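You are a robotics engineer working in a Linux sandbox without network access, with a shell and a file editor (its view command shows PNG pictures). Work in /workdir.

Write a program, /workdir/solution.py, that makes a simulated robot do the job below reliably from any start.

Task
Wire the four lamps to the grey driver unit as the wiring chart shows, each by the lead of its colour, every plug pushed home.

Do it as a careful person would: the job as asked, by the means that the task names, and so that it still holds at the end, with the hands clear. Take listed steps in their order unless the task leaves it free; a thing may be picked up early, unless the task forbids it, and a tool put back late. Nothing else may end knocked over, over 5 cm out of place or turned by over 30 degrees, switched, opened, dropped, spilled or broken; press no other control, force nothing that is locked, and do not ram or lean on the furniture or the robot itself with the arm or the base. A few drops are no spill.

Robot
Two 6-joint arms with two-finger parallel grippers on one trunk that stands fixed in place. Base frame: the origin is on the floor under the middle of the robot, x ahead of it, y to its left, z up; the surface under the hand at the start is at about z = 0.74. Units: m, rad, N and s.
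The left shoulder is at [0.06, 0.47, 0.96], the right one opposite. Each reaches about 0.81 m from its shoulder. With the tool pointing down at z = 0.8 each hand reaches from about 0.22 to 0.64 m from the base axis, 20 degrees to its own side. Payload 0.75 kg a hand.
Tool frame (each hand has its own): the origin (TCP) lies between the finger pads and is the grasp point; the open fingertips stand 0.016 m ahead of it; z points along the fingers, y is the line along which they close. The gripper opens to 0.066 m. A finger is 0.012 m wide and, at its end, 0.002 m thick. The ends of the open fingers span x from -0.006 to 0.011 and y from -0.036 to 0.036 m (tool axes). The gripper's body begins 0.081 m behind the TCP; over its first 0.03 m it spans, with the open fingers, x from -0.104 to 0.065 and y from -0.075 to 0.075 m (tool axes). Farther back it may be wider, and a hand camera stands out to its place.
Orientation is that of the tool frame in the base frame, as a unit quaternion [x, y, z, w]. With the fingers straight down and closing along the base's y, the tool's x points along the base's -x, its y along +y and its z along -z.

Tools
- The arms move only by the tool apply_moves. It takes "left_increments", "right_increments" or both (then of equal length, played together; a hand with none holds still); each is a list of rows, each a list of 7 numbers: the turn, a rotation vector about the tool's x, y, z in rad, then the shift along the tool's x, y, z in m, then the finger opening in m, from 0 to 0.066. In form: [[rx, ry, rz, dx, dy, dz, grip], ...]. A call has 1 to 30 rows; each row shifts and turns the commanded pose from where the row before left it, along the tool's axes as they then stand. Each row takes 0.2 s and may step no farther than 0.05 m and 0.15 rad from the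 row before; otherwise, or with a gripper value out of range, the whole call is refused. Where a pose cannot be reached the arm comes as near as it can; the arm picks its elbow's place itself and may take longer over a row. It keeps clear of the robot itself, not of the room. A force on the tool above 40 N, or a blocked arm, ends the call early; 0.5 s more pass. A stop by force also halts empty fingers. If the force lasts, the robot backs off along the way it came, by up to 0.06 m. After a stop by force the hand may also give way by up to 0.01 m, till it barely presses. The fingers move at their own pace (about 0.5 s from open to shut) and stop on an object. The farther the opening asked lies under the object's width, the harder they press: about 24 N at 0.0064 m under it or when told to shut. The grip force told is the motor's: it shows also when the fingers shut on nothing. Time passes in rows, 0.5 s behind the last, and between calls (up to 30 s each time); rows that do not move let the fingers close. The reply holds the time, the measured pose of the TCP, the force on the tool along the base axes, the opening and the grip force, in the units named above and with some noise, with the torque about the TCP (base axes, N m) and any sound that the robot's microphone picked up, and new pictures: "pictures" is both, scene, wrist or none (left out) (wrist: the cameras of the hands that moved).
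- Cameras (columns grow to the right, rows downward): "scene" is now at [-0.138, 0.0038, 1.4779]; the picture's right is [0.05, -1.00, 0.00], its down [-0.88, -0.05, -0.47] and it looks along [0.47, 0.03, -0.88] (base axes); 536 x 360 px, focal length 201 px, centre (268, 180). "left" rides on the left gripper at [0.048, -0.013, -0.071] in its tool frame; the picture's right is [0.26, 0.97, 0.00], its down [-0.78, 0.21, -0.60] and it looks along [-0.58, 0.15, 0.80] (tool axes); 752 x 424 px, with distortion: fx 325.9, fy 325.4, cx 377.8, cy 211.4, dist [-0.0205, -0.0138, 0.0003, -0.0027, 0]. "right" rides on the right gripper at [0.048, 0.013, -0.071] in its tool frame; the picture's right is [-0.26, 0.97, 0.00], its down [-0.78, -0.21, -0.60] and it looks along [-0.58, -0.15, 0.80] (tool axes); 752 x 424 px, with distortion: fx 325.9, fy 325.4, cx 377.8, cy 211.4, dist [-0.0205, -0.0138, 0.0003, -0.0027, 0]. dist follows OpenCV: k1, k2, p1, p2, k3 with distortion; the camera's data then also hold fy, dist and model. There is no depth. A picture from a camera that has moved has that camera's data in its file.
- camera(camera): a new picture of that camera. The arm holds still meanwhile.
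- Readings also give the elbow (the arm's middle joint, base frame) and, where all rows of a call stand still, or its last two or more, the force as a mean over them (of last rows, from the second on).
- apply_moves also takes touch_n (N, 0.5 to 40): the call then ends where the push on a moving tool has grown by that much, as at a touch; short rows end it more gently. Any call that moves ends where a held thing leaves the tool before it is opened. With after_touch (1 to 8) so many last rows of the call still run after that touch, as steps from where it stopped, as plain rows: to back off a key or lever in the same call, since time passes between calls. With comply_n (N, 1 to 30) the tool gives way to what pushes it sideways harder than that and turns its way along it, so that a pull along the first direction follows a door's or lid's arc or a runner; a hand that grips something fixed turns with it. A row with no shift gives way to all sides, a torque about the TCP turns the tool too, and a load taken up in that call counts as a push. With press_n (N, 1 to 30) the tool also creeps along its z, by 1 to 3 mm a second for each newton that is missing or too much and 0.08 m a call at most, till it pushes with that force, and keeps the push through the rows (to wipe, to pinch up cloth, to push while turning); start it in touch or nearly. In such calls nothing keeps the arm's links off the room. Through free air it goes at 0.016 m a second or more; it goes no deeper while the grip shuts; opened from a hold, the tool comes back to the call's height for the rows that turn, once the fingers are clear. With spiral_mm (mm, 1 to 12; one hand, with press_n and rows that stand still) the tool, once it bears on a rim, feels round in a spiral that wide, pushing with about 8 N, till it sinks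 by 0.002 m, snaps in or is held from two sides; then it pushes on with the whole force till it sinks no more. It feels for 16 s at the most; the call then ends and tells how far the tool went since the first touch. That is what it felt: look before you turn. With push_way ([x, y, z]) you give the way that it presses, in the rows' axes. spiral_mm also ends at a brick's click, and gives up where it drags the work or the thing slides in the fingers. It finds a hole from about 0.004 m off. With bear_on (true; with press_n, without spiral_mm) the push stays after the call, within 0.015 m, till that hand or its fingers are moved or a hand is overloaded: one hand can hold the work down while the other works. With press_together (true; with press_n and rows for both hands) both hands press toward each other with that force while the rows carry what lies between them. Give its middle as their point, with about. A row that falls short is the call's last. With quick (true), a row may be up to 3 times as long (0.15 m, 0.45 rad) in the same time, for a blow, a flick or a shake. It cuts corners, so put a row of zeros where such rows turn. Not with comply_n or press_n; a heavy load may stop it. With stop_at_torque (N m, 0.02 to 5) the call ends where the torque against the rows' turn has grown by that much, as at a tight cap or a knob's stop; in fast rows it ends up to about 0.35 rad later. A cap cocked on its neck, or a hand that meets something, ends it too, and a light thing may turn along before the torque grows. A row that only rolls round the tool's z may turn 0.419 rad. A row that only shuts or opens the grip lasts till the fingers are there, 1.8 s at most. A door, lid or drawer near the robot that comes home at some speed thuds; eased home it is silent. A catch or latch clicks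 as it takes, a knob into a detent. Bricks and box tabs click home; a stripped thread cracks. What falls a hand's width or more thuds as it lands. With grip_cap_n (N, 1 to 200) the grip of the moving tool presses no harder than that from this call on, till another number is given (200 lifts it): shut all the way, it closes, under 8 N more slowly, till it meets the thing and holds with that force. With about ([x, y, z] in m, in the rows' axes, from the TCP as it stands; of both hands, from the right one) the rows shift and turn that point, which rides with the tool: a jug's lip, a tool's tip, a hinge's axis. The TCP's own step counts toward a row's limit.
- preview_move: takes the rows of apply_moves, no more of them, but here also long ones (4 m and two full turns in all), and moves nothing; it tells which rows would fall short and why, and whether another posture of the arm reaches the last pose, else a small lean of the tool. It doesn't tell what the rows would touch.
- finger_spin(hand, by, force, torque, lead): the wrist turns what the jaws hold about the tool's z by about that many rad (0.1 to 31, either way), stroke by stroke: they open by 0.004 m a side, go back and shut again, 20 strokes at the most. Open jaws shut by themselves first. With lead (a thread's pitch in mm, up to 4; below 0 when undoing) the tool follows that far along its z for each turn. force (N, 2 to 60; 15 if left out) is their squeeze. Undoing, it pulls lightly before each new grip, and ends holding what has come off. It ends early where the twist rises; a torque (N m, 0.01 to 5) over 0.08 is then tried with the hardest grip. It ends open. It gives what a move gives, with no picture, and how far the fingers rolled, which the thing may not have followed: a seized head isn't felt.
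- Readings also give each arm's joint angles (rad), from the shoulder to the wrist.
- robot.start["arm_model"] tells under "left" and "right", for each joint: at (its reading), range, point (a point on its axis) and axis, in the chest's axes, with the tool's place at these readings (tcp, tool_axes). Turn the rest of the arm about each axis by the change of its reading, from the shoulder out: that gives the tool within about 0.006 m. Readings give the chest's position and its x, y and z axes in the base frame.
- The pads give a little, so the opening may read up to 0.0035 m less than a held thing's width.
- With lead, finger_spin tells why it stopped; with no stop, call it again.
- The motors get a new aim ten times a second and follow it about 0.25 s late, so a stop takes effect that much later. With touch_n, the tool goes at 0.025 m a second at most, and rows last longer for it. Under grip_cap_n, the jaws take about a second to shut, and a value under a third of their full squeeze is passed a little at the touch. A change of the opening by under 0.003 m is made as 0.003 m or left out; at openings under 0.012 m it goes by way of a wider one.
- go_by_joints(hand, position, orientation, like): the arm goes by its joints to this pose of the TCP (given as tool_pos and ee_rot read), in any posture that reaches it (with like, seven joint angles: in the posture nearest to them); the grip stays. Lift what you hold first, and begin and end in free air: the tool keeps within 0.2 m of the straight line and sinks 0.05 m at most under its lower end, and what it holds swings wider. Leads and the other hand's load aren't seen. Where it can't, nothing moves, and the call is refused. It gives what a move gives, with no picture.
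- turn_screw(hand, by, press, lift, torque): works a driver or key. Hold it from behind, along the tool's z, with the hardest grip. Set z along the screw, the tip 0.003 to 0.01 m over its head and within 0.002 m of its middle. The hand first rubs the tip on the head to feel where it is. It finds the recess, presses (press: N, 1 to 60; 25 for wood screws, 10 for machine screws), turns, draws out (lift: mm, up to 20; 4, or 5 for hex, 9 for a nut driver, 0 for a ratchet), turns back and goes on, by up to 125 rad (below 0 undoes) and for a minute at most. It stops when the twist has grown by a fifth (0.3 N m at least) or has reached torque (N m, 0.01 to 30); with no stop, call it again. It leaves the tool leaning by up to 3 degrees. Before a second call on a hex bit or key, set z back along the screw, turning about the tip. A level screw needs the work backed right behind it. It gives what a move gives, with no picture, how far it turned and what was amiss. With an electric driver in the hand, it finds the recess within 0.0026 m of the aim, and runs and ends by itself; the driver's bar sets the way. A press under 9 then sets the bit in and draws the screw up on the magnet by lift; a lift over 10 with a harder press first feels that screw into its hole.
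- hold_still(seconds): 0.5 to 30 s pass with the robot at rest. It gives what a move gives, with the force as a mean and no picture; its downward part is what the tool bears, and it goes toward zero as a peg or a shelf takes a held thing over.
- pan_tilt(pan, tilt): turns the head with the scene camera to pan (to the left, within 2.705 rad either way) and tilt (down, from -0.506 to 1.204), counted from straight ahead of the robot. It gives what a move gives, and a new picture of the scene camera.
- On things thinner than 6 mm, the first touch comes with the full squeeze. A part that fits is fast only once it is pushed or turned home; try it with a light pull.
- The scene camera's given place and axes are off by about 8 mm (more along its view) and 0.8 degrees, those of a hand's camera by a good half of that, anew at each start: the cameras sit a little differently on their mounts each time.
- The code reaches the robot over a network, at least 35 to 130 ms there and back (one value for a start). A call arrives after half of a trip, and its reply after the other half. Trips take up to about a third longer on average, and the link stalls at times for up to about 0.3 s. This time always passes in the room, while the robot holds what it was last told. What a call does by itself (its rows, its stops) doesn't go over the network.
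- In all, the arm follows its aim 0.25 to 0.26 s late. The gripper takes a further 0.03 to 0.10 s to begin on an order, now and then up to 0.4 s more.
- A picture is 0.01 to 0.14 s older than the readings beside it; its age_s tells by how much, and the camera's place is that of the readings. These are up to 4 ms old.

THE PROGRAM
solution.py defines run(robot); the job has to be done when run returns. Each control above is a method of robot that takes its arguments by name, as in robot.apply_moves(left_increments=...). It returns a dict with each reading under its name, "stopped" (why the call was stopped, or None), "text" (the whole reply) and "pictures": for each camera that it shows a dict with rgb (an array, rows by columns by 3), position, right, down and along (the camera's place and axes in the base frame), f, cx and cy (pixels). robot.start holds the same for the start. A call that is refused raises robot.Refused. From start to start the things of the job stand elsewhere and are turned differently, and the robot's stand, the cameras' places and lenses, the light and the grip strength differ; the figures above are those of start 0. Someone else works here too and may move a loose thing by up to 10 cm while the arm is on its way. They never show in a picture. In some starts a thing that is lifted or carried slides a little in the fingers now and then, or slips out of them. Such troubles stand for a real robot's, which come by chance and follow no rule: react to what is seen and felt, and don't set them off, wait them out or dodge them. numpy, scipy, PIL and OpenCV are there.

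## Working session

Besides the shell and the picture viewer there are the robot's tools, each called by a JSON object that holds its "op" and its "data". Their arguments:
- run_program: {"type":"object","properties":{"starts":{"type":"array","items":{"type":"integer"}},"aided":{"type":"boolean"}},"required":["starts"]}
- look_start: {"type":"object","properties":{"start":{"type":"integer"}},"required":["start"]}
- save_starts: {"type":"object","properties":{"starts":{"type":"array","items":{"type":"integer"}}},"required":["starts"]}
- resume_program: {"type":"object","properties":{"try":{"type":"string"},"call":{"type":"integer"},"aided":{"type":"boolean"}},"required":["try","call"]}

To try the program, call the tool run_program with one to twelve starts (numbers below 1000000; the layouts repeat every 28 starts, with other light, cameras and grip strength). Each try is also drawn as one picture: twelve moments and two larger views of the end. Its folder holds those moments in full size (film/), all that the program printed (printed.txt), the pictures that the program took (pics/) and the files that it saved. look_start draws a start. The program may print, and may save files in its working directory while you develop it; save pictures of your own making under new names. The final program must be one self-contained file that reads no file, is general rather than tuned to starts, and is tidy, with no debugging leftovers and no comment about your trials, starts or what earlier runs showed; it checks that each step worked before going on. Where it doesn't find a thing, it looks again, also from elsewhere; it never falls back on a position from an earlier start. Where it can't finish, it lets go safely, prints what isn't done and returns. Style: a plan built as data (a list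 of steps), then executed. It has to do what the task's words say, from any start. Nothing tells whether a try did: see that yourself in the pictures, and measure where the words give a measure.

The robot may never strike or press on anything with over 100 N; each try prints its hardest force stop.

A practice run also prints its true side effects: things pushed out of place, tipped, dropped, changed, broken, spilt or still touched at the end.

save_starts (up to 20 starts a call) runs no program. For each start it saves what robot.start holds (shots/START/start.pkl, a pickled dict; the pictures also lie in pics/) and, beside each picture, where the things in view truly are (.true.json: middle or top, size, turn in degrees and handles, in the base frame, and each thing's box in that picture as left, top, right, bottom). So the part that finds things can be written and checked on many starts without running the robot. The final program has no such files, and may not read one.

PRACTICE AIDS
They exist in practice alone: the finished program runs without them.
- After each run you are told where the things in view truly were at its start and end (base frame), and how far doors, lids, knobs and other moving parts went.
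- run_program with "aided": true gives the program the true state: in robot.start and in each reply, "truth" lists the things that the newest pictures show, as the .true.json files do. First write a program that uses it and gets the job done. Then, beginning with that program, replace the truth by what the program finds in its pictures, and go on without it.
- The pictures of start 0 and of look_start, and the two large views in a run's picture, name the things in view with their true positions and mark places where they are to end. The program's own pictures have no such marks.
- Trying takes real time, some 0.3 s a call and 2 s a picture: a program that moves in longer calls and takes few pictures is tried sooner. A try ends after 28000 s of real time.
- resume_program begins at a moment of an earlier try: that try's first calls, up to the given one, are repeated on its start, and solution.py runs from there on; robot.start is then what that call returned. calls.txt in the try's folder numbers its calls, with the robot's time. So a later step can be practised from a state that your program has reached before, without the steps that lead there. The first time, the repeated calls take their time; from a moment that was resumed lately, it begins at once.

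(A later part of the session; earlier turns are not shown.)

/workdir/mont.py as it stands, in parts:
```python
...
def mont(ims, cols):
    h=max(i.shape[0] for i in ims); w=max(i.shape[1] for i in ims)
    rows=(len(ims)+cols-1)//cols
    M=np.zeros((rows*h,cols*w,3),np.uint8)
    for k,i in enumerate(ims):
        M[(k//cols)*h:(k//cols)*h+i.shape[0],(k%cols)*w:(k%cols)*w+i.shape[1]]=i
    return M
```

View /workdir/v/a.png

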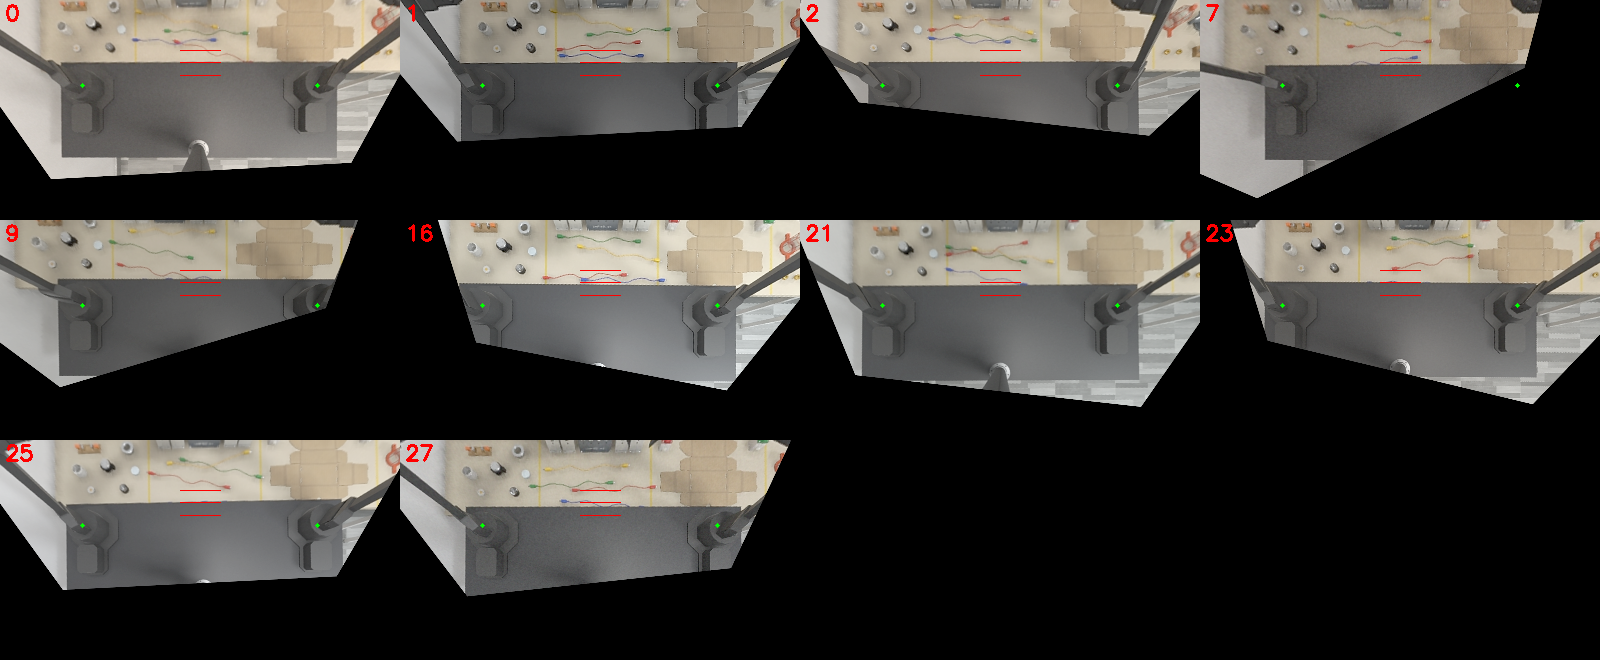

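```bash
cd /workdir && ls -la && cat kin.py && cat lib1.py && cat solution.py | head -120
```

```text
total 80
drwxr-xr-x  7 agent agent 4096 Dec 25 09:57 .
drwxr-xr-x 22 root  root  4096 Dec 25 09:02 ..
-rw-r--r--  1 agent agent  204 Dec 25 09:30 G.pkl
-rw-r--r--  1 agent agent 2280 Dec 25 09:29 fitarm.py
-rw-r--r--  1 agent agent 1215 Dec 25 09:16 kin.py
-rw-r--r--  1 agent agent 2110 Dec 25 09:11 lib0.py
-rw-r--r--  1 agent agent 5662 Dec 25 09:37 lib1.py
-rw-r--r--  1 agent agent  318 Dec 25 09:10 mont.py
-rw-r--r--  1 agent agent  165 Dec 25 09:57 o.sh
drwxr-xr-x  2 agent agent 4096 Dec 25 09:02 pics
-rw-r--r--  1 agent agent 1318 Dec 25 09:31 rect.py
drwxr-xr-x 11 agent agent 4096 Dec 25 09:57 runs
-rw-r--r--  1 agent agent 3908 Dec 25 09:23 sfm.py
-rw-r--r--  1 agent agent  746 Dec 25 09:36 sheet.py
drwxr-xr-x 30 agent agent 4096 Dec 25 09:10 shots
-rw-r--r--  1 agent agent 6273 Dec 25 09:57 solution.py
drwxr-xr-x  3 agent agent 4096 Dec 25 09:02 start0
drwxr-xr-x  2 agent agent 4096 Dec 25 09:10 v
import numpy as np, pickle
from scipy.spatial.transform import Rotation as Rot
np.set_printoptions(precision=4, suppress=True, linewidth=170)
J6=[0,1,3,4,5,6]
class Kin:
    def __init__(s,m,chest=(0,0,0.96)):
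        s.at=np.array(m['at'])[J6]; s.pt=np.array(m['point'])[J6]+chest; s.ax=np.array(m['axis'])[J6]; s.ax/=np.linalg.norm(s.ax,axis=1)[:,None]
        s.tcp=np.array(m['tcp'])+chest; s.R0=Rot.from_matrix(np.array(m['tool_axes']).T).as_matrix(); s.rng=np.array(m['range'])[J6]
    def fk(s,q,jac=False):
        R=np.eye(3); t=np.zeros(3); A=[];P=[]
        Rs=Rot.from_rotvec(s.ax*(q-s.at)[:,None]).as_matrix()
        for j in range(6):
            A.append(R@s.ax[j]); P.append(R@s.pt[j]+t)
            t=t+R@(s.pt[j]-Rs[j]@s.pt[j]); R=R@Rs[j]
        p=R@s.tcp+t; Rt=R@s.R0
        if not jac: return p,Rt
        A=np.array(A);P=np.array(P)
        return p,Rt,np.vstack([np.cross(A,p-P).T,A.T])
    def ik(s,p,R,q):
        q=q.copy()
        for i in range(50):
            pp,RR,J=s.fk(q,True); e=np.r_[p-pp,Rot.from_matrix(R@RR.T).as_rotvec()]
            if np.abs(e).max()<1e-7: break
            d=np.linalg.solve(J.T@J+1e-6*np.eye(6),J.T@e); q+=d*min(1,0.3/np.abs(d).max())
        return q
import numpy as np, cv2, pickle, time
from scipy.spatial.transform import Rotation as Rot
np.set_printoptions(precision=4, suppress=True, linewidth=160)
J6=[0,1,3,4,5,6]
DOWN = np.array([[-1.,0,0],[0,1,0],[0,0,-1]])
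def rv(v): return Rot.from_rotvec(v).as_matrix()
def lg(R): return Rot.from_matrix(R).as_rotvec()
def ori(yaw=0,tilt=0,roll=0):
    return rv([0,0,np.radians(yaw)])@rv([np.radians(roll),0,0])@rv([0,-np.radians(tilt),0])@DOWN
LOG=[]; OUT=open('out.txt','w')
def say(*a): print(*a,file=OUT,flush=True)
class Kin:
    def __init__(s,m,chest=(0,0,0.96)):
        s.at=np.array(m['at'])[J6]; s.pt=np.array(m['point'])[J6]+chest; s.ax=np.array(m['axis'])[J6]; s.ax/=np.linalg.norm(s.ax,axis=1)[:,None]
        s.tcp=np.array(m['tcp'])+chest; s.R0=Rot.from_matrix(np.array(m['tool_axes']).T).as_matrix(); s.rng=np.array(m['range'])[J6]
    def fk(s,q,jac=False):
        R=np.eye(3); t=np.zeros(3); A=[];P=[]
        Rs=Rot.from_rotvec(s.ax*(q-s.at)[:,None]).as_matrix()
        for j in range(6):
            A.append(R@s.ax[j]); P.append(R@s.pt[j]+t)
            t=t+R@(s.pt[j]-Rs[j]@s.pt[j]); R=R@Rs[j]
        p=R@s.tcp+t; Rt=R@s.R0
        if not jac: return p,Rt
        A=np.array(A);P=np.array(P)
        return p,Rt,np.vstack([np.cross(A,p-P).T,A.T])
    def ik(s,p,R,q):
        q=q.copy()
        for i in range(60):
            pp,RR,J=s.fk(q,True); e=np.r_[p-pp,lg(R@RR.T)]
            if np.abs(e).max()<1e-6: break
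            d=np.linalg.solve(J.T@J+1e-6*np.eye(6),J.T@e); q+=d*min(1,0.3/np.abs(d).max())
        return q
CAL={'left':np.radians([0.37,0.23,0.09,-2.,0.24,-1.48]),'right':np.radians([-0.05,-0.05,0.28,1.36,-1.1,1.66])}
class Arm:
    def __init__(s,robot,name):
        s.robot=robot; s.name=name; s.K=Kin(AM[name]); s.dq=CAL[name]
        s.take(robot.start); s.sync(); s.grip=robot.start[name+'_opening']; s.grip=min(s.grip,0.066)
    def sync(s): s.cp=s.rp.copy(); s.cR=s.rR.copy()
    def take(s,r):
        s.r=r; s.rp=np.array(r[s.name+'_tool_pos']); s.rR=Rot.from_quat(r[s.name+'_ee_rot']).as_matrix()
        s.q=s.K.ik(s.rp,s.rR,np.array(r[s.name+'_joint angles'])[J6]); s.F=np.array(r[s.name+'_force'])
        s.p,s.R=s.K.fk(s.q+s.dq)
    def rows(s,p,R,step=0.03,astep=0.12,n=None):
        w=lg(s.cR.T@R)
        n=n or max(1,int(np.ceil(np.linalg.norm(p-s.cp)/step)),int(np.ceil(np.linalg.norm(w)/astep)))
        out=[]; Rk=s.cR; d=(np.array(p)-s.cp)/n
        for k in range(n):
            out.append([*map(float,w/n),*map(float,Rk.T@d),s.grip]); Rk=Rk@rv(w/n)
        s.cp=np.array(p,float); s.cR=R.copy()
        return out
    def play(s,rows,pics=None,tag='',**kw):
        while rows:
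            k=dict(kw)
            if pics and len(rows)<=30: k['pictures']=pics
            r=s.robot.apply_moves(**{s.name+'_increments':rows[:30]},**k); rows=rows[30:]
        s.take(r)
        if 'commanded pose is now the measured' in r['text']: s.sync()
        s.show(tag); LOG.append((tag,s.name,s.cp.copy(),s.cR.copy(),r))
        return r
    def go(s,p,R,still=0,step=0.03,grip=None,**kw):
        if grip is not None: s.grip=grip
        s.goal=np.array(p,float)
        pc,Rc=s.K.fk(s.K.ik(s.goal,R,s.q+s.dq)-s.dq)
        return s.play(s.rows(pc,Rc,step=step)+[[0,0,0,0,0,0,s.grip]]*still,**kw)
    def by(s,d,still=0,step=0.03,grip=None,**kw):
        if grip is not None: s.grip=grip
        return s.play(s.rows(s.cp+d,s.cR,step=step)+[[0,0,0,0,0,0,s.grip]]*still,**kw)
    def show(s,tag=''):
        r=s.r; e=s.K.ik(s.cp,s.cR,s.q)-s.q
        say(tag,s.name[0],'t',r['clock'],'p',np.round(s.p*1e3,1),'lag',np.round((s.cp-s.rp)*1e3,1),'e',np.round(e*1e3).astype(int),'F',s.F,'o',r[s.name+'_opening'],r[s.name+'_grip_force'],r['stopped'] or '',*[l for l in r['text'].split('\n') if not l.startswith(('left','right','clock','chest','head','pictures','truth'))])
def save(): pickle.dump(LOG,open('log.pkl','wb'))
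def truth(r,name,near):
    T=[t for t in r.get('truth',[]) if t['name']==name]
    if T:
        t=min(T,key=lambda t:np.linalg.norm(np.array(t['centre'])-near)); say('   truth',t['centre'],t['yaw'],t['tilt'],t['foot_top_z']); return np.array(t['centre'])
AM={'left': {'at': [0.88261, 0.16895, 0.0, 1.44862, 0.00105, 1.54741, 0.87842], 'range': [[-3.05433, 3.05433], [-1.81514, 1.22173], [0.0, 0.0], [0.03491, 3.10669], [-3.05433, 3.05433], [-1.8326, 2.19911], [-3.05433, 3.05433]], 'point': [[0.06, 0.47, -0.048], [0.06, 0.47, 0.0], [0.06, 0.47, 0.0], [0.1293, 0.3857, 0.2857], [0.2562, 0.2314, 0.2764], [0.3197, 0.1542, 0.2717], [0.318, 0.1561, 0.167]], 'axis': [[0.0, 0.0, -1.0], [0.7724, 0.6351, 0.0], [0.0, 0.0, 0.0], [0.7724, 0.6351, 0.0], [-0.6344, 0.7716, 0.0468], [0.7724, 0.6352, -0.0011], [0.0157, -0.0174, 0.9997]], 'slides': [False, False, False, False, False, False, False], 'tcp': [0.3166, 0.1577, 0.072], 'tool_axes': [[-0.9999, 0.0031, 0.015], [0.0034, 0.9998, 0.0173], [-0.0149, 0.0174, -0.9997]]}, 'right': {'at': [1.05383, 0.26564, 0.0, 1.24704, 0.0007, 1.65108, 1.04964], 'range': [[-3.05433, 3.05433], [-1.81514, 1.22173], [0.0, 0.0], [0.03491, 3.10669], [-3.05433, 3.05433], [-1.8326, 2.19911], [-3.05433, 3.05433]], 'point': [[0.06, -0.47, -0.0481], [0.06, -0.47, 0.0], [0.06, -0.47, 0.0], [0.1273, -0.3516, 0.2738], [0.226, -0.178, 0.2855], [0.2753, -0.0912, 0.2913], [0.2741, -0.0932, 0.1865]], 'axis': [[0.0, 0.0, 1.0], [-0.8694, 0.4942, 0.0], [0.0, 0.0, 0.0], [-0.8694, 0.4942, 0.0], [0.4933, 0.8679, 0.0581], [-0.8694, 0.4941, 0.0006], [-0.0115, -0.019, -0.9998]], 'slides': [False, False, False, False, False, False, False], 'tcp': [0.2731, -0.095, 0.0916], 'tool_axes': [[-0.9999, -0.0034, 0.0108], [-0.0036, 0.9998, -0.019], [-0.0107, -0.019, -0.9998]]}}
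import numpy as np, cv2, pickle, time
from scipy.spatial.transform import Rotation as Rot
np.set_printoptions(precision=4, suppress=True, linewidth=160)
J6=[0,1,3,4,5,6]
DOWN = np.array([[-1.,0,0],[0,1,0],[0,0,-1]])
def rv(v): return Rot.from_rotvec(v).as_matrix()
def lg(R): return Rot.from_matrix(R).as_rotvec()
def ori(yaw=0,tilt=0,roll=0):
    return rv([0,0,np.radians(yaw)])@rv([np.radians(roll),0,0])@rv([0,-np.radians(tilt),0])@DOWN
LOG=[]; OUT=open('out.txt','w')
def say(*a): print(*a,file=OUT,flush=True)
class Kin:
    def __init__(s,m,chest=(0,0,0.96)):
        s.at=np.array(m['at'])[J6]; s.pt=np.array(m['point'])[J6]+chest; s.ax=np.array(m['axis'])[J6]; s.ax/=np.linalg.norm(s.ax,axis=1)[:,None]
        s.tcp=np.array(m['tcp'])+chest; s.R0=Rot.from_matrix(np.array(m['tool_axes']).T).as_matrix(); s.rng=np.array(m['range'])[J6]
    def fk(s,q,jac=False):
        R=np.eye(3); t=np.zeros(3); A=[];P=[]
        Rs=Rot.from_rotvec(s.ax*(q-s.at)[:,None]).as_matrix()
        for j in range(6):
            A.append(R@s.ax[j]); P.append(R@s.pt[j]+t)
            t=t+R@(s.pt[j]-Rs[j]@s.pt[j]); R=R@Rs[j]
        p=R@s.tcp+t; Rt=R@s.R0
        if not jac: return p,Rt
        A=np.array(A);P=np.array(P)
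        return p,Rt,np.vstack([np.cross(A,p-P).T,A.T])
    def ik(s,p,R,q):
        q=q.copy()
        for i in range(60):
            pp,RR,J=s.fk(q,True); e=np.r_[p-pp,lg(R@RR.T)]
            if np.abs(e).max()<1e-6: break
            d=np.linalg.solve(J.T@J+1e-6*np.eye(6),J.T@e); q+=d*min(1,0.3/np.abs(d).max())
        return q
CAL={'left':np.radians([0.37,0.23,0.09,-2.,0.24,-1.48]),'right':np.radians([-0.05,-0.05,0.28,1.36,-1.1,1.66])}
class Arm:
    def __init__(s,robot,name):
        s.robot=robot; s.name=name; s.K=Kin(AM[name]); s.dq=CAL[name]
        s.take(robot.start); s.sync(); s.grip=robot.start[name+'_opening']; s.grip=min(s.grip,0.066)
    def sync(s): s.cp=s.rp.copy(); s.cR=s.rR.copy()
    def take(s,r):
        s.r=r; s.rp=np.array(r[s.name+'_tool_pos']); s.rR=Rot.from_quat(r[s.name+'_ee_rot']).as_matrix()
        s.q=s.K.ik(s.rp,s.rR,np.array(r[s.name+'_joint angles'])[J6]); s.F=np.array(r[s.name+'_force'])
        s.p,s.R=s.K.fk(s.q+s.dq)
    def rows(s,p,R,step=0.03,astep=0.12,n=None):
        w=lg(s.cR.T@R)
        n=n or max(1,int(np.ceil(np.linalg.norm(p-s.cp)/step)),int(np.ceil(np.linalg.norm(w)/astep)))
        out=[]; Rk=s.cR; d=(np.array(p)-s.cp)/n
        for k in range(n):
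            out.append([*map(float,w/n),*map(float,Rk.T@d),s.grip]); Rk=Rk@rv(w/n)
        s.cp=np.array(p,float); s.cR=R.copy()
        return out
    def play(s,rows,pics=None,tag='',**kw):
        while rows:
            k=dict(kw)
            if pics and len(rows)<=30: k['pictures']=pics
            r=s.robot.apply_moves(**{s.name+'_increments':rows[:30]},**k); rows=rows[30:]
        s.take(r)
        if 'commanded pose is now the measured' in r['text']: s.sync()
        s.show(tag); LOG.append((tag,s.name,s.cp.copy(),s.cR.copy(),r))
        return r
    def go(s,p,R,still=0,step=0.03,grip=None,**kw):
        if grip is not None: s.grip=grip
        s.goal=np.array(p,float)
        pc,Rc=s.K.fk(s.K.ik(s.goal,R,s.q+s.dq)-s.dq)
        return s.play(s.rows(pc,Rc,step=step)+[[0,0,0,0,0,0,s.grip]]*still,**kw)
    def by(s,d,still=0,step=0.03,grip=None,**kw):
        if grip is not None: s.grip=grip
        return s.play(s.rows(s.cp+d,s.cR,step=step)+[[0,0,0,0,0,0,s.grip]]*still,**kw)
    def show(s,tag=''):
        r=s.r; e=s.K.ik(s.cp,s.cR,s.q)-s.q
        say(tag,s.name[0],'t',r['clock'],'p',np.round(s.p*1e3,1),'lag',np.round((s.cp-s.rp)*1e3,1),'e',np.round(e*1e3).astype(int),'F',s.F,'o',r[s.name+'_opening'],r[s.name+'_grip_force'],r['stopped'] or '',*[l for l in r['text'].split('\n') if not l.startswith(('left','right','clock','chest','head','pictures','truth'))])
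def save(): pickle.dump(LOG,open('log.pkl','wb'))
def truth(r,name,near):
    T=[t for t in r.get('truth',[]) if t['name']==name]
    if T:
        t=min(T,key=lambda t:np.linalg.norm(np.array(t['centre'])-near)); say('   truth',t['centre'],t['yaw'],t['tilt'],t['foot_top_z']); return np.array(t['centre'])
AM={'left': {'at': [0.88261, 0.16895, 0.0, 1.44862, 0.00105, 1.54741, 0.87842], 'range': [[-3.05433, 3.05433], [-1.81514, 1.22173], [0.0, 0.0], [0.03491, 3.10669], [-3.05433, 3.05433], [-1.8326, 2.19911], [-3.05433, 3.05433]], 'point': [[0.06, 0.47, -0.048], [0.06, 0.47, 0.0], [0.06, 0.47, 0.0], [0.1293, 0.3857, 0.2857], [0.2562, 0.2314, 0.2764], [0.3197, 0.1542, 0.2717], [0.318, 0.1561, 0.167]], 'axis': [[0.0, 0.0, -1.0], [0.7724, 0.6351, 0.0], [0.0, 0.0, 0.0], [0.7724, 0.6351, 0.0], [-0.6344, 0.7716, 0.0468], [0.7724, 0.6352, -0.0011], [0.0157, -0.0174, 0.9997]], 'slides': [False, False, False, False, False, False, False], 'tcp': [0.3166, 0.1577, 0.072], 'tool_axes': [[-0.9999, 0.0031, 0.015], [0.0034, 0.9998, 0.0173], [-0.0149, 0.0174, -0.9997]]}, 'right': {'at': [1.05383, 0.26564, 0.0, 1.24704, 0.0007, 1.65108, 1.04964], 'range': [[-3.05433, 3.05433], [-1.81514, 1.22173], [0.0, 0.0], [0.03491, 3.10669], [-3.05433, 3.05433], [-1.8326, 2.19911], [-3.05433, 3.05433]], 'point': [[0.06, -0.47, -0.0481], [0.06, -0.47, 0.0], [0.06, -0.47, 0.0], [0.1273, -0.3516, 0.2738], [0.226, -0.178, 0.2855], [0.2753, -0.0912, 0.2913], [0.2741, -0.0932, 0.1865]], 'axis': [[0.0, 0.0, 1.0], [-0.8694, 0.4942, 0.0], [0.0, 0.0, 0.0], [-0.8694, 0.4942, 0.0], [0.4933, 0.8679, 0.0581], [-0.8694, 0.4941, 0.0006], [-0.0115, -0.019, -0.9998]], 'slides': [False, False, False, False, False, False, False], 'tcp': [0.2731, -0.095, 0.0916], 'tool_axes': [[-0.9999, -0.0034, 0.0108], [-0.0036, 0.9998, -0.019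], [-0.0107, -0.019, -0.9998]]}}
def run(robot):
    L=Arm(robot,'left'); R=Arm(robot,'right'); L.grip=0.0
    t=L.p.copy()
    for k in range(16):
        d=t-L.p; d[0]=0.002; d[2]+=0.0007
        r=L.by(d,tag='push',pics='wrist' if k%3==2 else None); truth(r,'blue plug',L.p)
        if L.F[0]<-32 or r['stopped']: break
    r=L.by(np.zeros(3),pics='wrist',tag='x'); truth(r,'blue plug',L.p)
    R.by(np.zeros(3),pics='wrist',tag='x')
    for k in range(14):
        d=t-L.p; d[0]=-0.003; d[2]-=0.001
        r=L.by(d,tag='pull')
        if L.p[0]<0.47: break
    r=L.by(np.zeros(3),pics='wrist',tag='x'); truth(r,'blue plug',L.p)
    save()
```

```bash
cd /workdir && cat sheet.py mont.py o.sh rect.py fitarm.py && ls shots/0 shots/0/pics runs/011_start0 && cat shots/0/pics/000_scene.true.json
```

```text
import cv2,glob,sys
from mont import mont
# usage: sheet.py run cols scale [x0 y0 x1 y1] names...
d=glob.glob(f'runs/{sys.argv[1]}*')[0]; cols=int(sys.argv[2]); sc=float(sys.argv[3]); a=sys.argv[4:]
box=None
if a and ',' in a[0]: box=[int(x) for x in a[0].split(',')]; a=a[1:]
fs=sorted(glob.glob(d+'/pics/*.png'))
if a: fs=[f for f in fs if any(f.split('/')[-1].startswith(x) for x in a)]
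ims=[]
for f in fs:
    im=cv2.imread(f)
    if 'scene' not in f: im=im[::-1,::-1].copy()
    if box: im=im[box[1]:box[3],box[0]:box[2]]
    im=cv2.resize(im,None,fx=sc,fy=sc,interpolation=cv2.INTER_CUBIC if sc>1 else cv2.INTER_AREA)
    cv2.putText(im,f.split('/')[-1][:-4],(5,16),0,0.55,(0,0,255),2); ims.append(im)
cv2.imwrite('v/a.png',mont(ims,cols))
import cv2, numpy as np, sys
def mont(ims, cols):
    h=max(i.shape[0] for i in ims); w=max(i.shape[1] for i in ims)
    rows=(len(ims)+cols-1)//cols
    M=np.zeros((rows*h,cols*w,3),np.uint8)
    for k,i in enumerate(ims):
        M[(k//cols)*h:(k//cols)*h+i.shape[0],(k%cols)*w:(k%cols)*w+i.shape[1]]=i
    return M
d=$(ls -d runs/* | tail -1); sed -e 's/stops so far.*//' -e 's/ l t [0-9.]* / /' -e 's/ e \[[^]]*\]//' -e 's/  */ /g' $d/out.txt | grep -v '^x ' | cut -c1-${1:-160}
from kin import *
import cv2
from mont import mont
D=pickle.load(open('runs/005_start0/sfm.pkl','rb')); v=pickle.load(open('G.pkl','rb'))
G=Rot.from_rotvec(v[:3]).as_matrix(); c0=np.array([0.5,0,0.8])
tf=lambda X:(X-c0)@G.T*(1+v[6])+c0+v[3:6]
C=tf(D['C']); R=G@D['R']; X=tf(D['X'])[D['good']>=4]
V=D['V']
mask={}
for h in ('left','right'):
    st=np.array([cv2.cvtColor(v_[5]['rgb'],cv2.COLOR_RGB2GRAY) for v_ in V if v_[1]==h])
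    mask[h]=cv2.erode((np.percentile(st,85,axis=0)>85).astype(np.uint8),np.ones((9,9)))
def proj(i,W):
    P=V[i][5]; Y=(W-C[i])@R[i]; z=np.maximum(Y[...,2],1e-3); x=Y[...,0]/z; y=Y[...,1]/z; r2=np.minimum(x*x+y*y,2.5); k1,k2,p1,p2,_=P['dist']; f=1+k1*r2+k2*r2*r2
    return np.stack([P['f']*(x*f+2*p1*x*y+p2*(r2+2*x*x))+P['cx']-0.5,P['fy']*(y*f+p1*(r2+2*y*y)+2*p2*x*y)+P['cy']-0.5],-1)
def warp(i,W):
    uv=proj(i,W).astype(np.float32)
    return cv2.remap(V[i][5]['rgb'],uv,None,cv2.INTER_CUBIC), cv2.remap(mask[V[i][1]],uv,None,cv2.INTER_NEAREST)>0
def grid(o,a,b,w,h,res):
    u,v=np.meshgrid(np.arange(w)*res,np.arange(h)*res); return np.array(o)+u[...,None]*np.array(a)+v[...,None]*np.array(b)
def mosaic(W,ids):
    st=[]
    for i in ids:
        im,m=warp(i,W); im=im.astype(np.float32); im[~m]=np.nan; st.append(im)
    return np.nan_to_num(np.nanmedian(st,0)).astype(np.uint8)
from kin import *
from scipy.optimize import least_squares
D=pickle.load(open('runs/005_start0/sfm.pkl','rb')); S=pickle.load(open('shots/0/start.pkl','rb'))
K={h:Kin(S['arm_model'][h]) for h in ('left','right')}
np.set_printoptions(precision=2)
items=[]
for i,(tag,h,cp,cR,r,P) in enumerate(D['V']):
    if D['cnt'][i]<40: continue
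    q=np.array(r[h+'_joint angles'])[J6]; p=np.array(r[h+'_tool_pos']); R=Rot.from_quat(r[h+'_ee_rot']).as_matrix()
    q=K[h].ik(p,R,q); qc=K[h].ik(cp,cR,q)
    p,R,J=K[h].fk(q,True)
    Rm=R.T@D['Rc'][i]; tm=R.T@(D['C0'][i]-p)
    # gravity levers
    pc=p-R[:,2]*0.11
    tau=(J[:3].T+np.cross(J[3:].T,pc-p))@np.array([0,0,-1.])
    items.append((i,h,q,qc-q,Rm,tm,tau,tag))
print(np.array([it[5] for it in items if it[1]=='left']).mean(0)*1e3)
def model(v,it,mode):
    i,h,q,e,Rm,tm,tau,tag=it
    o=7+(0 if h=='left' else 24)
    dq=v[o:o+6].copy()
    if 'g' in mode: dq+=v[o+12:o+18]*tau
    if 'e' in mode: dq+=v[o+18:o+24]*np.tanh((e-E0[h])/0.003)
    p,R=K[h].fk(q+dq)
    return p+R@(tm+v[o+9:o+12]), R@Rot.from_rotvec(v[o+6:o+9]).as_matrix()@Rm
E0={h:np.mean([it[3] for it in items if it[1]==h],0) for h in K}
print({h:E0[h]*1e3 for h in K},{h:np.std([it[3] for it in items if it[1]==h],0)*1e3 for h in K})
for mode in ('','g','ge'):
    def res(v,raw=False):
        G=Rot.from_rotvec(v[:3]).as_matrix(); out=[]; c0=np.array([0.5,0,0.8])
        for it in items:
            c,R=model(v,it,mode); Cs=G@(D['C'][it[0]]-c0)*(1+v[6])+c0+v[3:6]; Rs=G@D['R'][it[0]]
            out.append(np.r_[(Cs-c)*1e3,np.degrees(Rot.from_matrix(Rs@R.T).as_rotvec())*4])
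        if raw: return np.array(out)
        pr=np.tile(np.r_[[.05]*6,[.008]*3,[.004]*3,[.3]*6,[.02]*6],2)
        return np.r_[np.ravel(out),v[7:]/pr]
    o=least_squares(res,np.zeros(7+48),loss='soft_l1'); r=res(o.x,True)
    print('mode',mode,'rms mm',np.sqrt((r[:,:3]**2).mean(0)),'deg',np.sqrt((r[:,3:]**2).mean(0))/4,'G',np.degrees(o.x[:3]),o.x[3:6]*1e3,'scale',o.x[6])
    for k,h in enumerate(K):
        v=o.x[7+24*k:31+24*k]; print(h,'dq',np.degrees(v[:6]),'mount',np.degrees(v[6:9]),v[9:12]*1e3,'g deg/m',np.degrees(v[12:18]),'b',np.degrees(v[18:]))
for it,x in zip(items,r):
    if it[1]=='left': print(it[0],it[7],x[:3],x[3:]/4)
pickle.dump(o.x[:7],open('G.pkl','wb'))
runs/011_start0:
calls.txt
film
film.png
log.pkl
out.txt
pics
printed.txt
solution.py

shots/0:
pics
start.pkl

shots/0/pics:
000_left.json
000_left.png
000_left.true.json
000_right.json
000_right.png
000_right.true.json
000_scene.json
000_scene.png
000_scene.true.json
{"time_s": 0.0, "things": [{"name": "blue lead", "centre": [0.322, 0.12, 0.745], "corners": [[0.329, 0.289, 0.746], [0.327, -0.049, 0.746], [0.327, -0.049, 0.746], [0.329, 0.289, 0.746]], "top_z": 0.751, "box": [207, 160, 285, 167]}, {"name": "blue plug", "centre": [0.329, 0.313, 0.746], "size": [0.013, 0.013, 0.05], "yaw": -128.0, "tilt": 90, "foot_top_z": [0.74, 0.753], "box": [196, 158, 207, 162]}, {"name": "blue plug", "centre": [0.327, -0.073, 0.746], "size": [0.013, 0.013, 0.05], "yaw": -112.0, "tilt": 90, "foot_top_z": [0.74, 0.753], "box": [285, 162, 296, 166]}, {"name": "red lead", "centre": [0.269, -0.079, 0.743], "corners": [[0.221, -0.241, 0.746], [0.221, -0.241, 0.746], [0.312, 0.084, 0.746], [0.312, 0.084, 0.746]], "top_z": 0.746, "box": [254, 166, 329, 188]}, {"name": "red plug", "centre": [0.319, 0.107, 0.746], "size": [0.013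, 0.013, 0.05], "yaw": -131.0, "tilt": 90, "foot_top_z": [0.74, 0.753]}, {"name": "red plug", "centre": [0.215, -0.264, 0.746], "size": [0.013, 0.013, 0.05], "yaw": -66.0, "tilt": 90, "foot_top_z": [0.74, 0.753]}, {"name": "green lead", "centre": [0.368, -0.037, 0.743], "corners": [[0.372, 0.132, 0.746], [0.36, -0.206, 0.746], [0.36, -0.206, 0.746], [0.372, 0.132, 0.746]], "top_z": 0.746, "box": [244, 152, 321, 160]}, {"name": "green plug", "centre": [0.373, 0.155, 0.746], "size": [0.013, 0.013, 0.05], "yaw": -124.0, "tilt": 90, "foot_top_z": [0.74, 0.753], "box": [233, 151, 244, 155]}, {"name": "green plug", "centre": [0.359, -0.23, 0.746], "size": [0.013, 0.013, 0.05], "yaw": -49.0, "tilt": 90, "foot_top_z": [0.74, 0.753], "box": [321, 157, 333, 161]}, {"name": "yellow lead", "centre": [0.431, 0.107, 0.743], "corners": [[0.396, -0.059, 0.746], [0.396, -0.059, 0.746], [0.462, 0.273, 0.746], [0.462, 0.273, 0.746]], "top_z": 0.746, "box": [216, 136, 287, 151]}, {"name": "yellow plug", "centre": [0.466, 0.296, 0.746], "size": [0.013, 0.013, 0.05], "yaw": -146.0, "tilt": 90, "foot_top_z": [0.74, 0.753]}, {"name": "yellow plug", "centre": [0.391, -0.082, 0.746], "size": [0.013, 0.013, 0.05], "yaw": -61.0, "tilt": 90, "foot_top_z": [0.74, 0.753], "box": [287, 150, 298, 154]}, {"name": "frosted lens", "centre": [0.378, 0.38, 0.746], "size": [0.04, 0.04, 0.012], "yaw": -90.0, "tilt": 0, "foot_top_z": [0.74, 0.752], "box": [184, 146, 193, 154]}, {"name": "brown mailer left inner wall", "centre": [0.343, -0.327, 0.741], "handles": [[0.343, -0.301, 0.741]], "moves": "turns", "axis": [1.0, 0.0, 0.0], "pivot": [0.343, -0.361, 0.741], "now": 0.0, "shut_open": [90.0, 0.0], "box": [340, 154, 359, 175]}, {"name": "reflector", "centre": [0.288, 0.435, 0.75], "size": [0.04, 0.04, 0.02], "yaw":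 -90.0, "tilt": 0, "foot_top_z": [0.74, 0.76], "box": [165, 161, 176, 171]}, {"name": "bezel", "centre": [0.488, 0.415, 0.75], "size": [0.06, 0.06, 0.021], "yaw": -90.0, "tilt": 0, "foot_top_z": [0.74, 0.761], "box": [179, 124, 193, 136]}]}
```

View /workdir/start0/pics/000_scene.png

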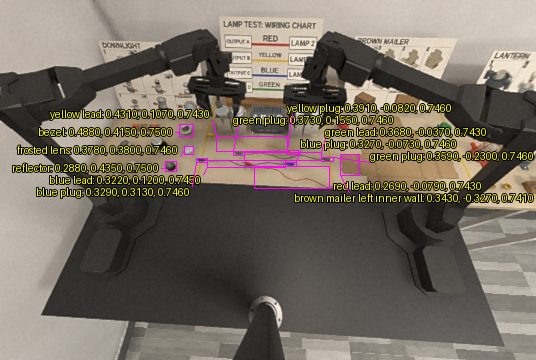

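```bash
cd /workdir && ls runs/005_start0/pics | head -100 | tr '\n' ' '; cat runs/005_start0/solution.py | tail -40; python sheet.py 005 3 0.62 001 004 008 012 020 030 040 050 060 070 080 085
```

```text
000_left.json 000_left.png 000_right.json 000_right.png 000_scene.json 000_scene.png 002_left.json 002_left.png 003_left.json 003_left.png 005_left.json 005_left.png 006_left.json 006_left.png 007_left.json 007_left.png 009_left.json 009_left.png 010_left.json 010_left.png 011_left.json 011_left.png 013_left.json 013_left.png 014_left.json 014_left.png 015_left.json 015_left.png 017_left.json 017_left.png 018_left.json 018_left.png 019_left.json 019_left.png 020_left.json 020_left.png 022_left.json 022_left.png 023_left.json 023_left.png 024_left.json 024_left.png 025_left.json 025_left.png 026_left.json 026_left.png 028_left.json 028_left.png 029_left.json 029_left.png 030_left.json 030_left.png 031_left.json 031_left.png 032_left.json 032_left.png 034_left.json 034_left.png 035_left.json 035_left.png 036_left.json 036_left.png 038_left.json 038_left.png 040_left.json 040_left.png 043_left.json 043_left.png 045_left.json 045_left.png 048_left.json 048_left.png 050_left.json 050_left.png 052_left.json 052_left.png 055_left.json 055_left.png 057_left.json 057_left.png 060_left.json 060_left.png 062_left.json 062_left.png 064_left.json 064_left.png 067_left.json 067_left.png 068_left.json 068_left.png 070_left.json 070_left.png 071_left.json 071_left.png 075_right.json 075_right.png 077_right.json 077_right.png 078_right.json 078_right.png         n=n or max(1,int(np.ceil(np.linalg.norm(p-s.cp)/step)),int(np.ceil(np.linalg.norm(rv)/astep)))
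        out=[]; Rk=s.cR; d=(np.array(p)-s.cp)/n
        for k in range(n):
            out.append([*map(float,rv/n),*map(float,Rk.T@d),s.grip]); Rk=Rk@Rot.from_rotvec(rv/n).as_matrix()
        s.cp=np.array(p,float); s.cR=R.copy()
        return out
    def go(s,p,R,pics=None,still=0,step=0.03,grip=None,tag='',**kw):
        rows=s.rows(np.array(p,float),R,step=step,grip=grip)+[[0,0,0,0,0,0,s.grip]]*still
        while rows:
            k=dict(kw)
            if pics and len(rows)<=30: k['pictures']=pics
            r=s.robot.apply_moves(**{s.name+'_increments':rows[:30]},**k); rows=rows[30:]
        s.take(r); s.show(tag); LOG.append((tag,s.name,s.cp.copy(),s.cR.copy(),r))
        return r
    def show(s,tag=''):
        r=s.r
        print(tag,s.name,'t',r['clock'],'cmd',s.cp,'err mm',np.round((s.p-s.cp)*1e3,1),'deg',np.round(np.degrees(Rot.from_matrix(s.R@s.cR.T).as_rotvec()),1),'F',s.F,'open',r[s.name+'_opening'],r[s.name+'_grip_force'],'q',s.q,r['stopped'])
def save(): pickle.dump(LOG,open('log.pkl','wb'))
def run(robot):
    L=Arm(robot,'left'); R=Arm(robot,'right')
    rng=np.random.default_rng(1)
    for A,B,s in ((L,R,1),(R,L,-1)):
        B.go([0.30,-0.42*s,1.02],ori(0,0))
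        y0=0.04
        def v(p,yaw,tilt,roll=0,tag=''):
            A.go([p[0],p[1]*s,p[2]],ori(yaw*s,tilt,roll*s),pics='wrist',still=1,tag=tag)
        v([0.33,0.15,1.0],0,0); v([0.33,0.15,1.0],0,-30); v([0.40,0.12,0.95],0,-20); v([0.30,0.10,0.95],0,15); v([0.35,0.08,0.92],0,35)
        v([0.40,0.25,0.9],-25,20); v([0.35,0.3,0.86],-40,10); v([0.38,0.15,0.86],-70,20); v([0.36,0.05,0.82],-90,25);v([0.36,-0.05,0.82],-60,25)
        v([0.36,0.0,0.86],0,20,-20); v([0.42,0.0,0.83],10,25,-20);
        for y in (0.0,0.03,0.06,0.1,0.15,0.2):
            v([0.45,y,0.81],0,28,-15); v([0.48,y+0.01,0.79],0,28,-5)
        v([0.44,0.2,0.84],-20,20,10); v([0.40,0.15,0.85],30,20); v([0.38,0.2,0.85],60,20); v([0.36,0.22,0.84],90,20)
        v([0.40,0.15,0.90],0,10)
        for d in np.r_[np.eye(3),-np.eye(3)]:
            A.go(A.cp+d*0.03,A.cR); v([0.40,0.15,0.90],0,10,tag='rep')
        for e in ((10,10,0),(-10,10,0),(0,20,0),(0,0,0),(0,10,10),(0,10,-10)):
            A.go(A.cp,ori(*e)); v([0.40,0.15,0.90],0,10,tag='rep')
        v([0.33,0.25,0.92],90,10); v([0.30,0.25,0.92],130,15); v([0.28,0.2,0.95],0,-45)
        A.go([0.33,0.2*s,1.0],ori(0,0))
    save()
```

View /workdir/v/a.png

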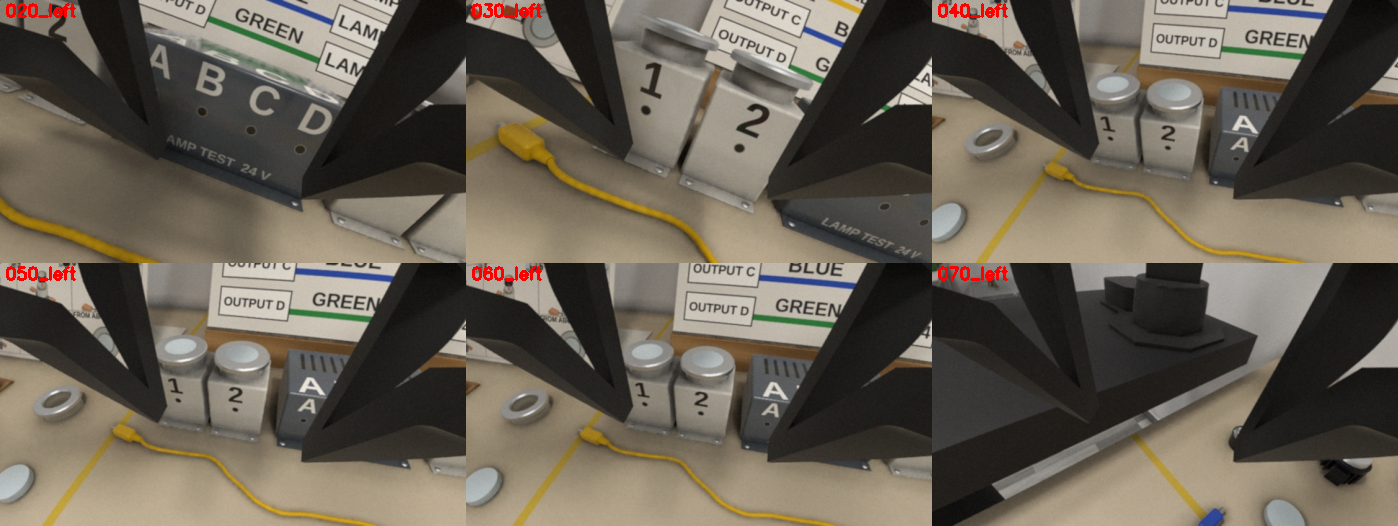

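```bash
cd /workdir && ls runs/006_start0/pics/*.png | xargs -n1 basename | tr '\n' ' '; python sheet.py 006 2 1.0 009 013 028 030; cp v/a.png v/b.png
cat > lay.py <<'E'
import json,numpy as np,cv2
from mont import mont
col={'red':(0,0,220),'yellow':(0,200,230),'blue':(220,60,0),'green':(0,160,0)}
ims=[]
for s in range(28):
    T={}
    for c in ('scene','left','right'):
        for t in json.load(open(f'shots/{s}/pics/000_{c}.true.json'))['things']:
            T[(t['name'],tuple(t['centre']))]=t
    im=np.full((190,350,3),235,np.uint8)
    P=lambda p:(int(175-p[1]*340),int(215-p[0]*340))
    for (n,c),t in T.items():
        w=n.split()
        if w[0] in col and w[1]=='lead':
            a=t['corners']; pts=sorted({tuple(x) for x in a},key=lambda x:x[1])
            cv2.line(im,P(pts[0]),P(t['centre']),col[w[0]],1);cv2.line(im,P(pts[-1]),P(t['centre']),col[w[0]],1)
        elif w[0] in col and w[1]=='plug': cv2.circle(im,P(c),4,col[w[0]],-1)
        elif 'chart' in n: 
            cv2.line(im,P((0.5025,c[1]-0.23)),P((0.5025,c[1]+0.23)),(0,0,0),2)
        else: cv2.circle(im,P(c),4,(90,90,90),1)
    cv2.line(im,P((0.15,-0.5)),P((0.15,0.5)),(0,0,0),1)
    cv2.putText(im,str(s),(3,15),0,0.5,(0,0,0),1); cv2.rectangle(im,(0,0),(349,189),(0,0,0),1)
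    ims.append(im)
cv2.imwrite('v/a.png',mont(ims,5))
E
python lay.py
```

```text
000_left.png 000_right.png 000_scene.png 002_left.png 004_left.png 005_left.png 013_left.png 014_left.png 016_left.png 017_left.png 017_scene.png 018_right.png 019_right.png 021_left.png 022_left.png 023_left.png 024_left.png 025_left.png 027_left.png 028_left.png 029_right.png 
```

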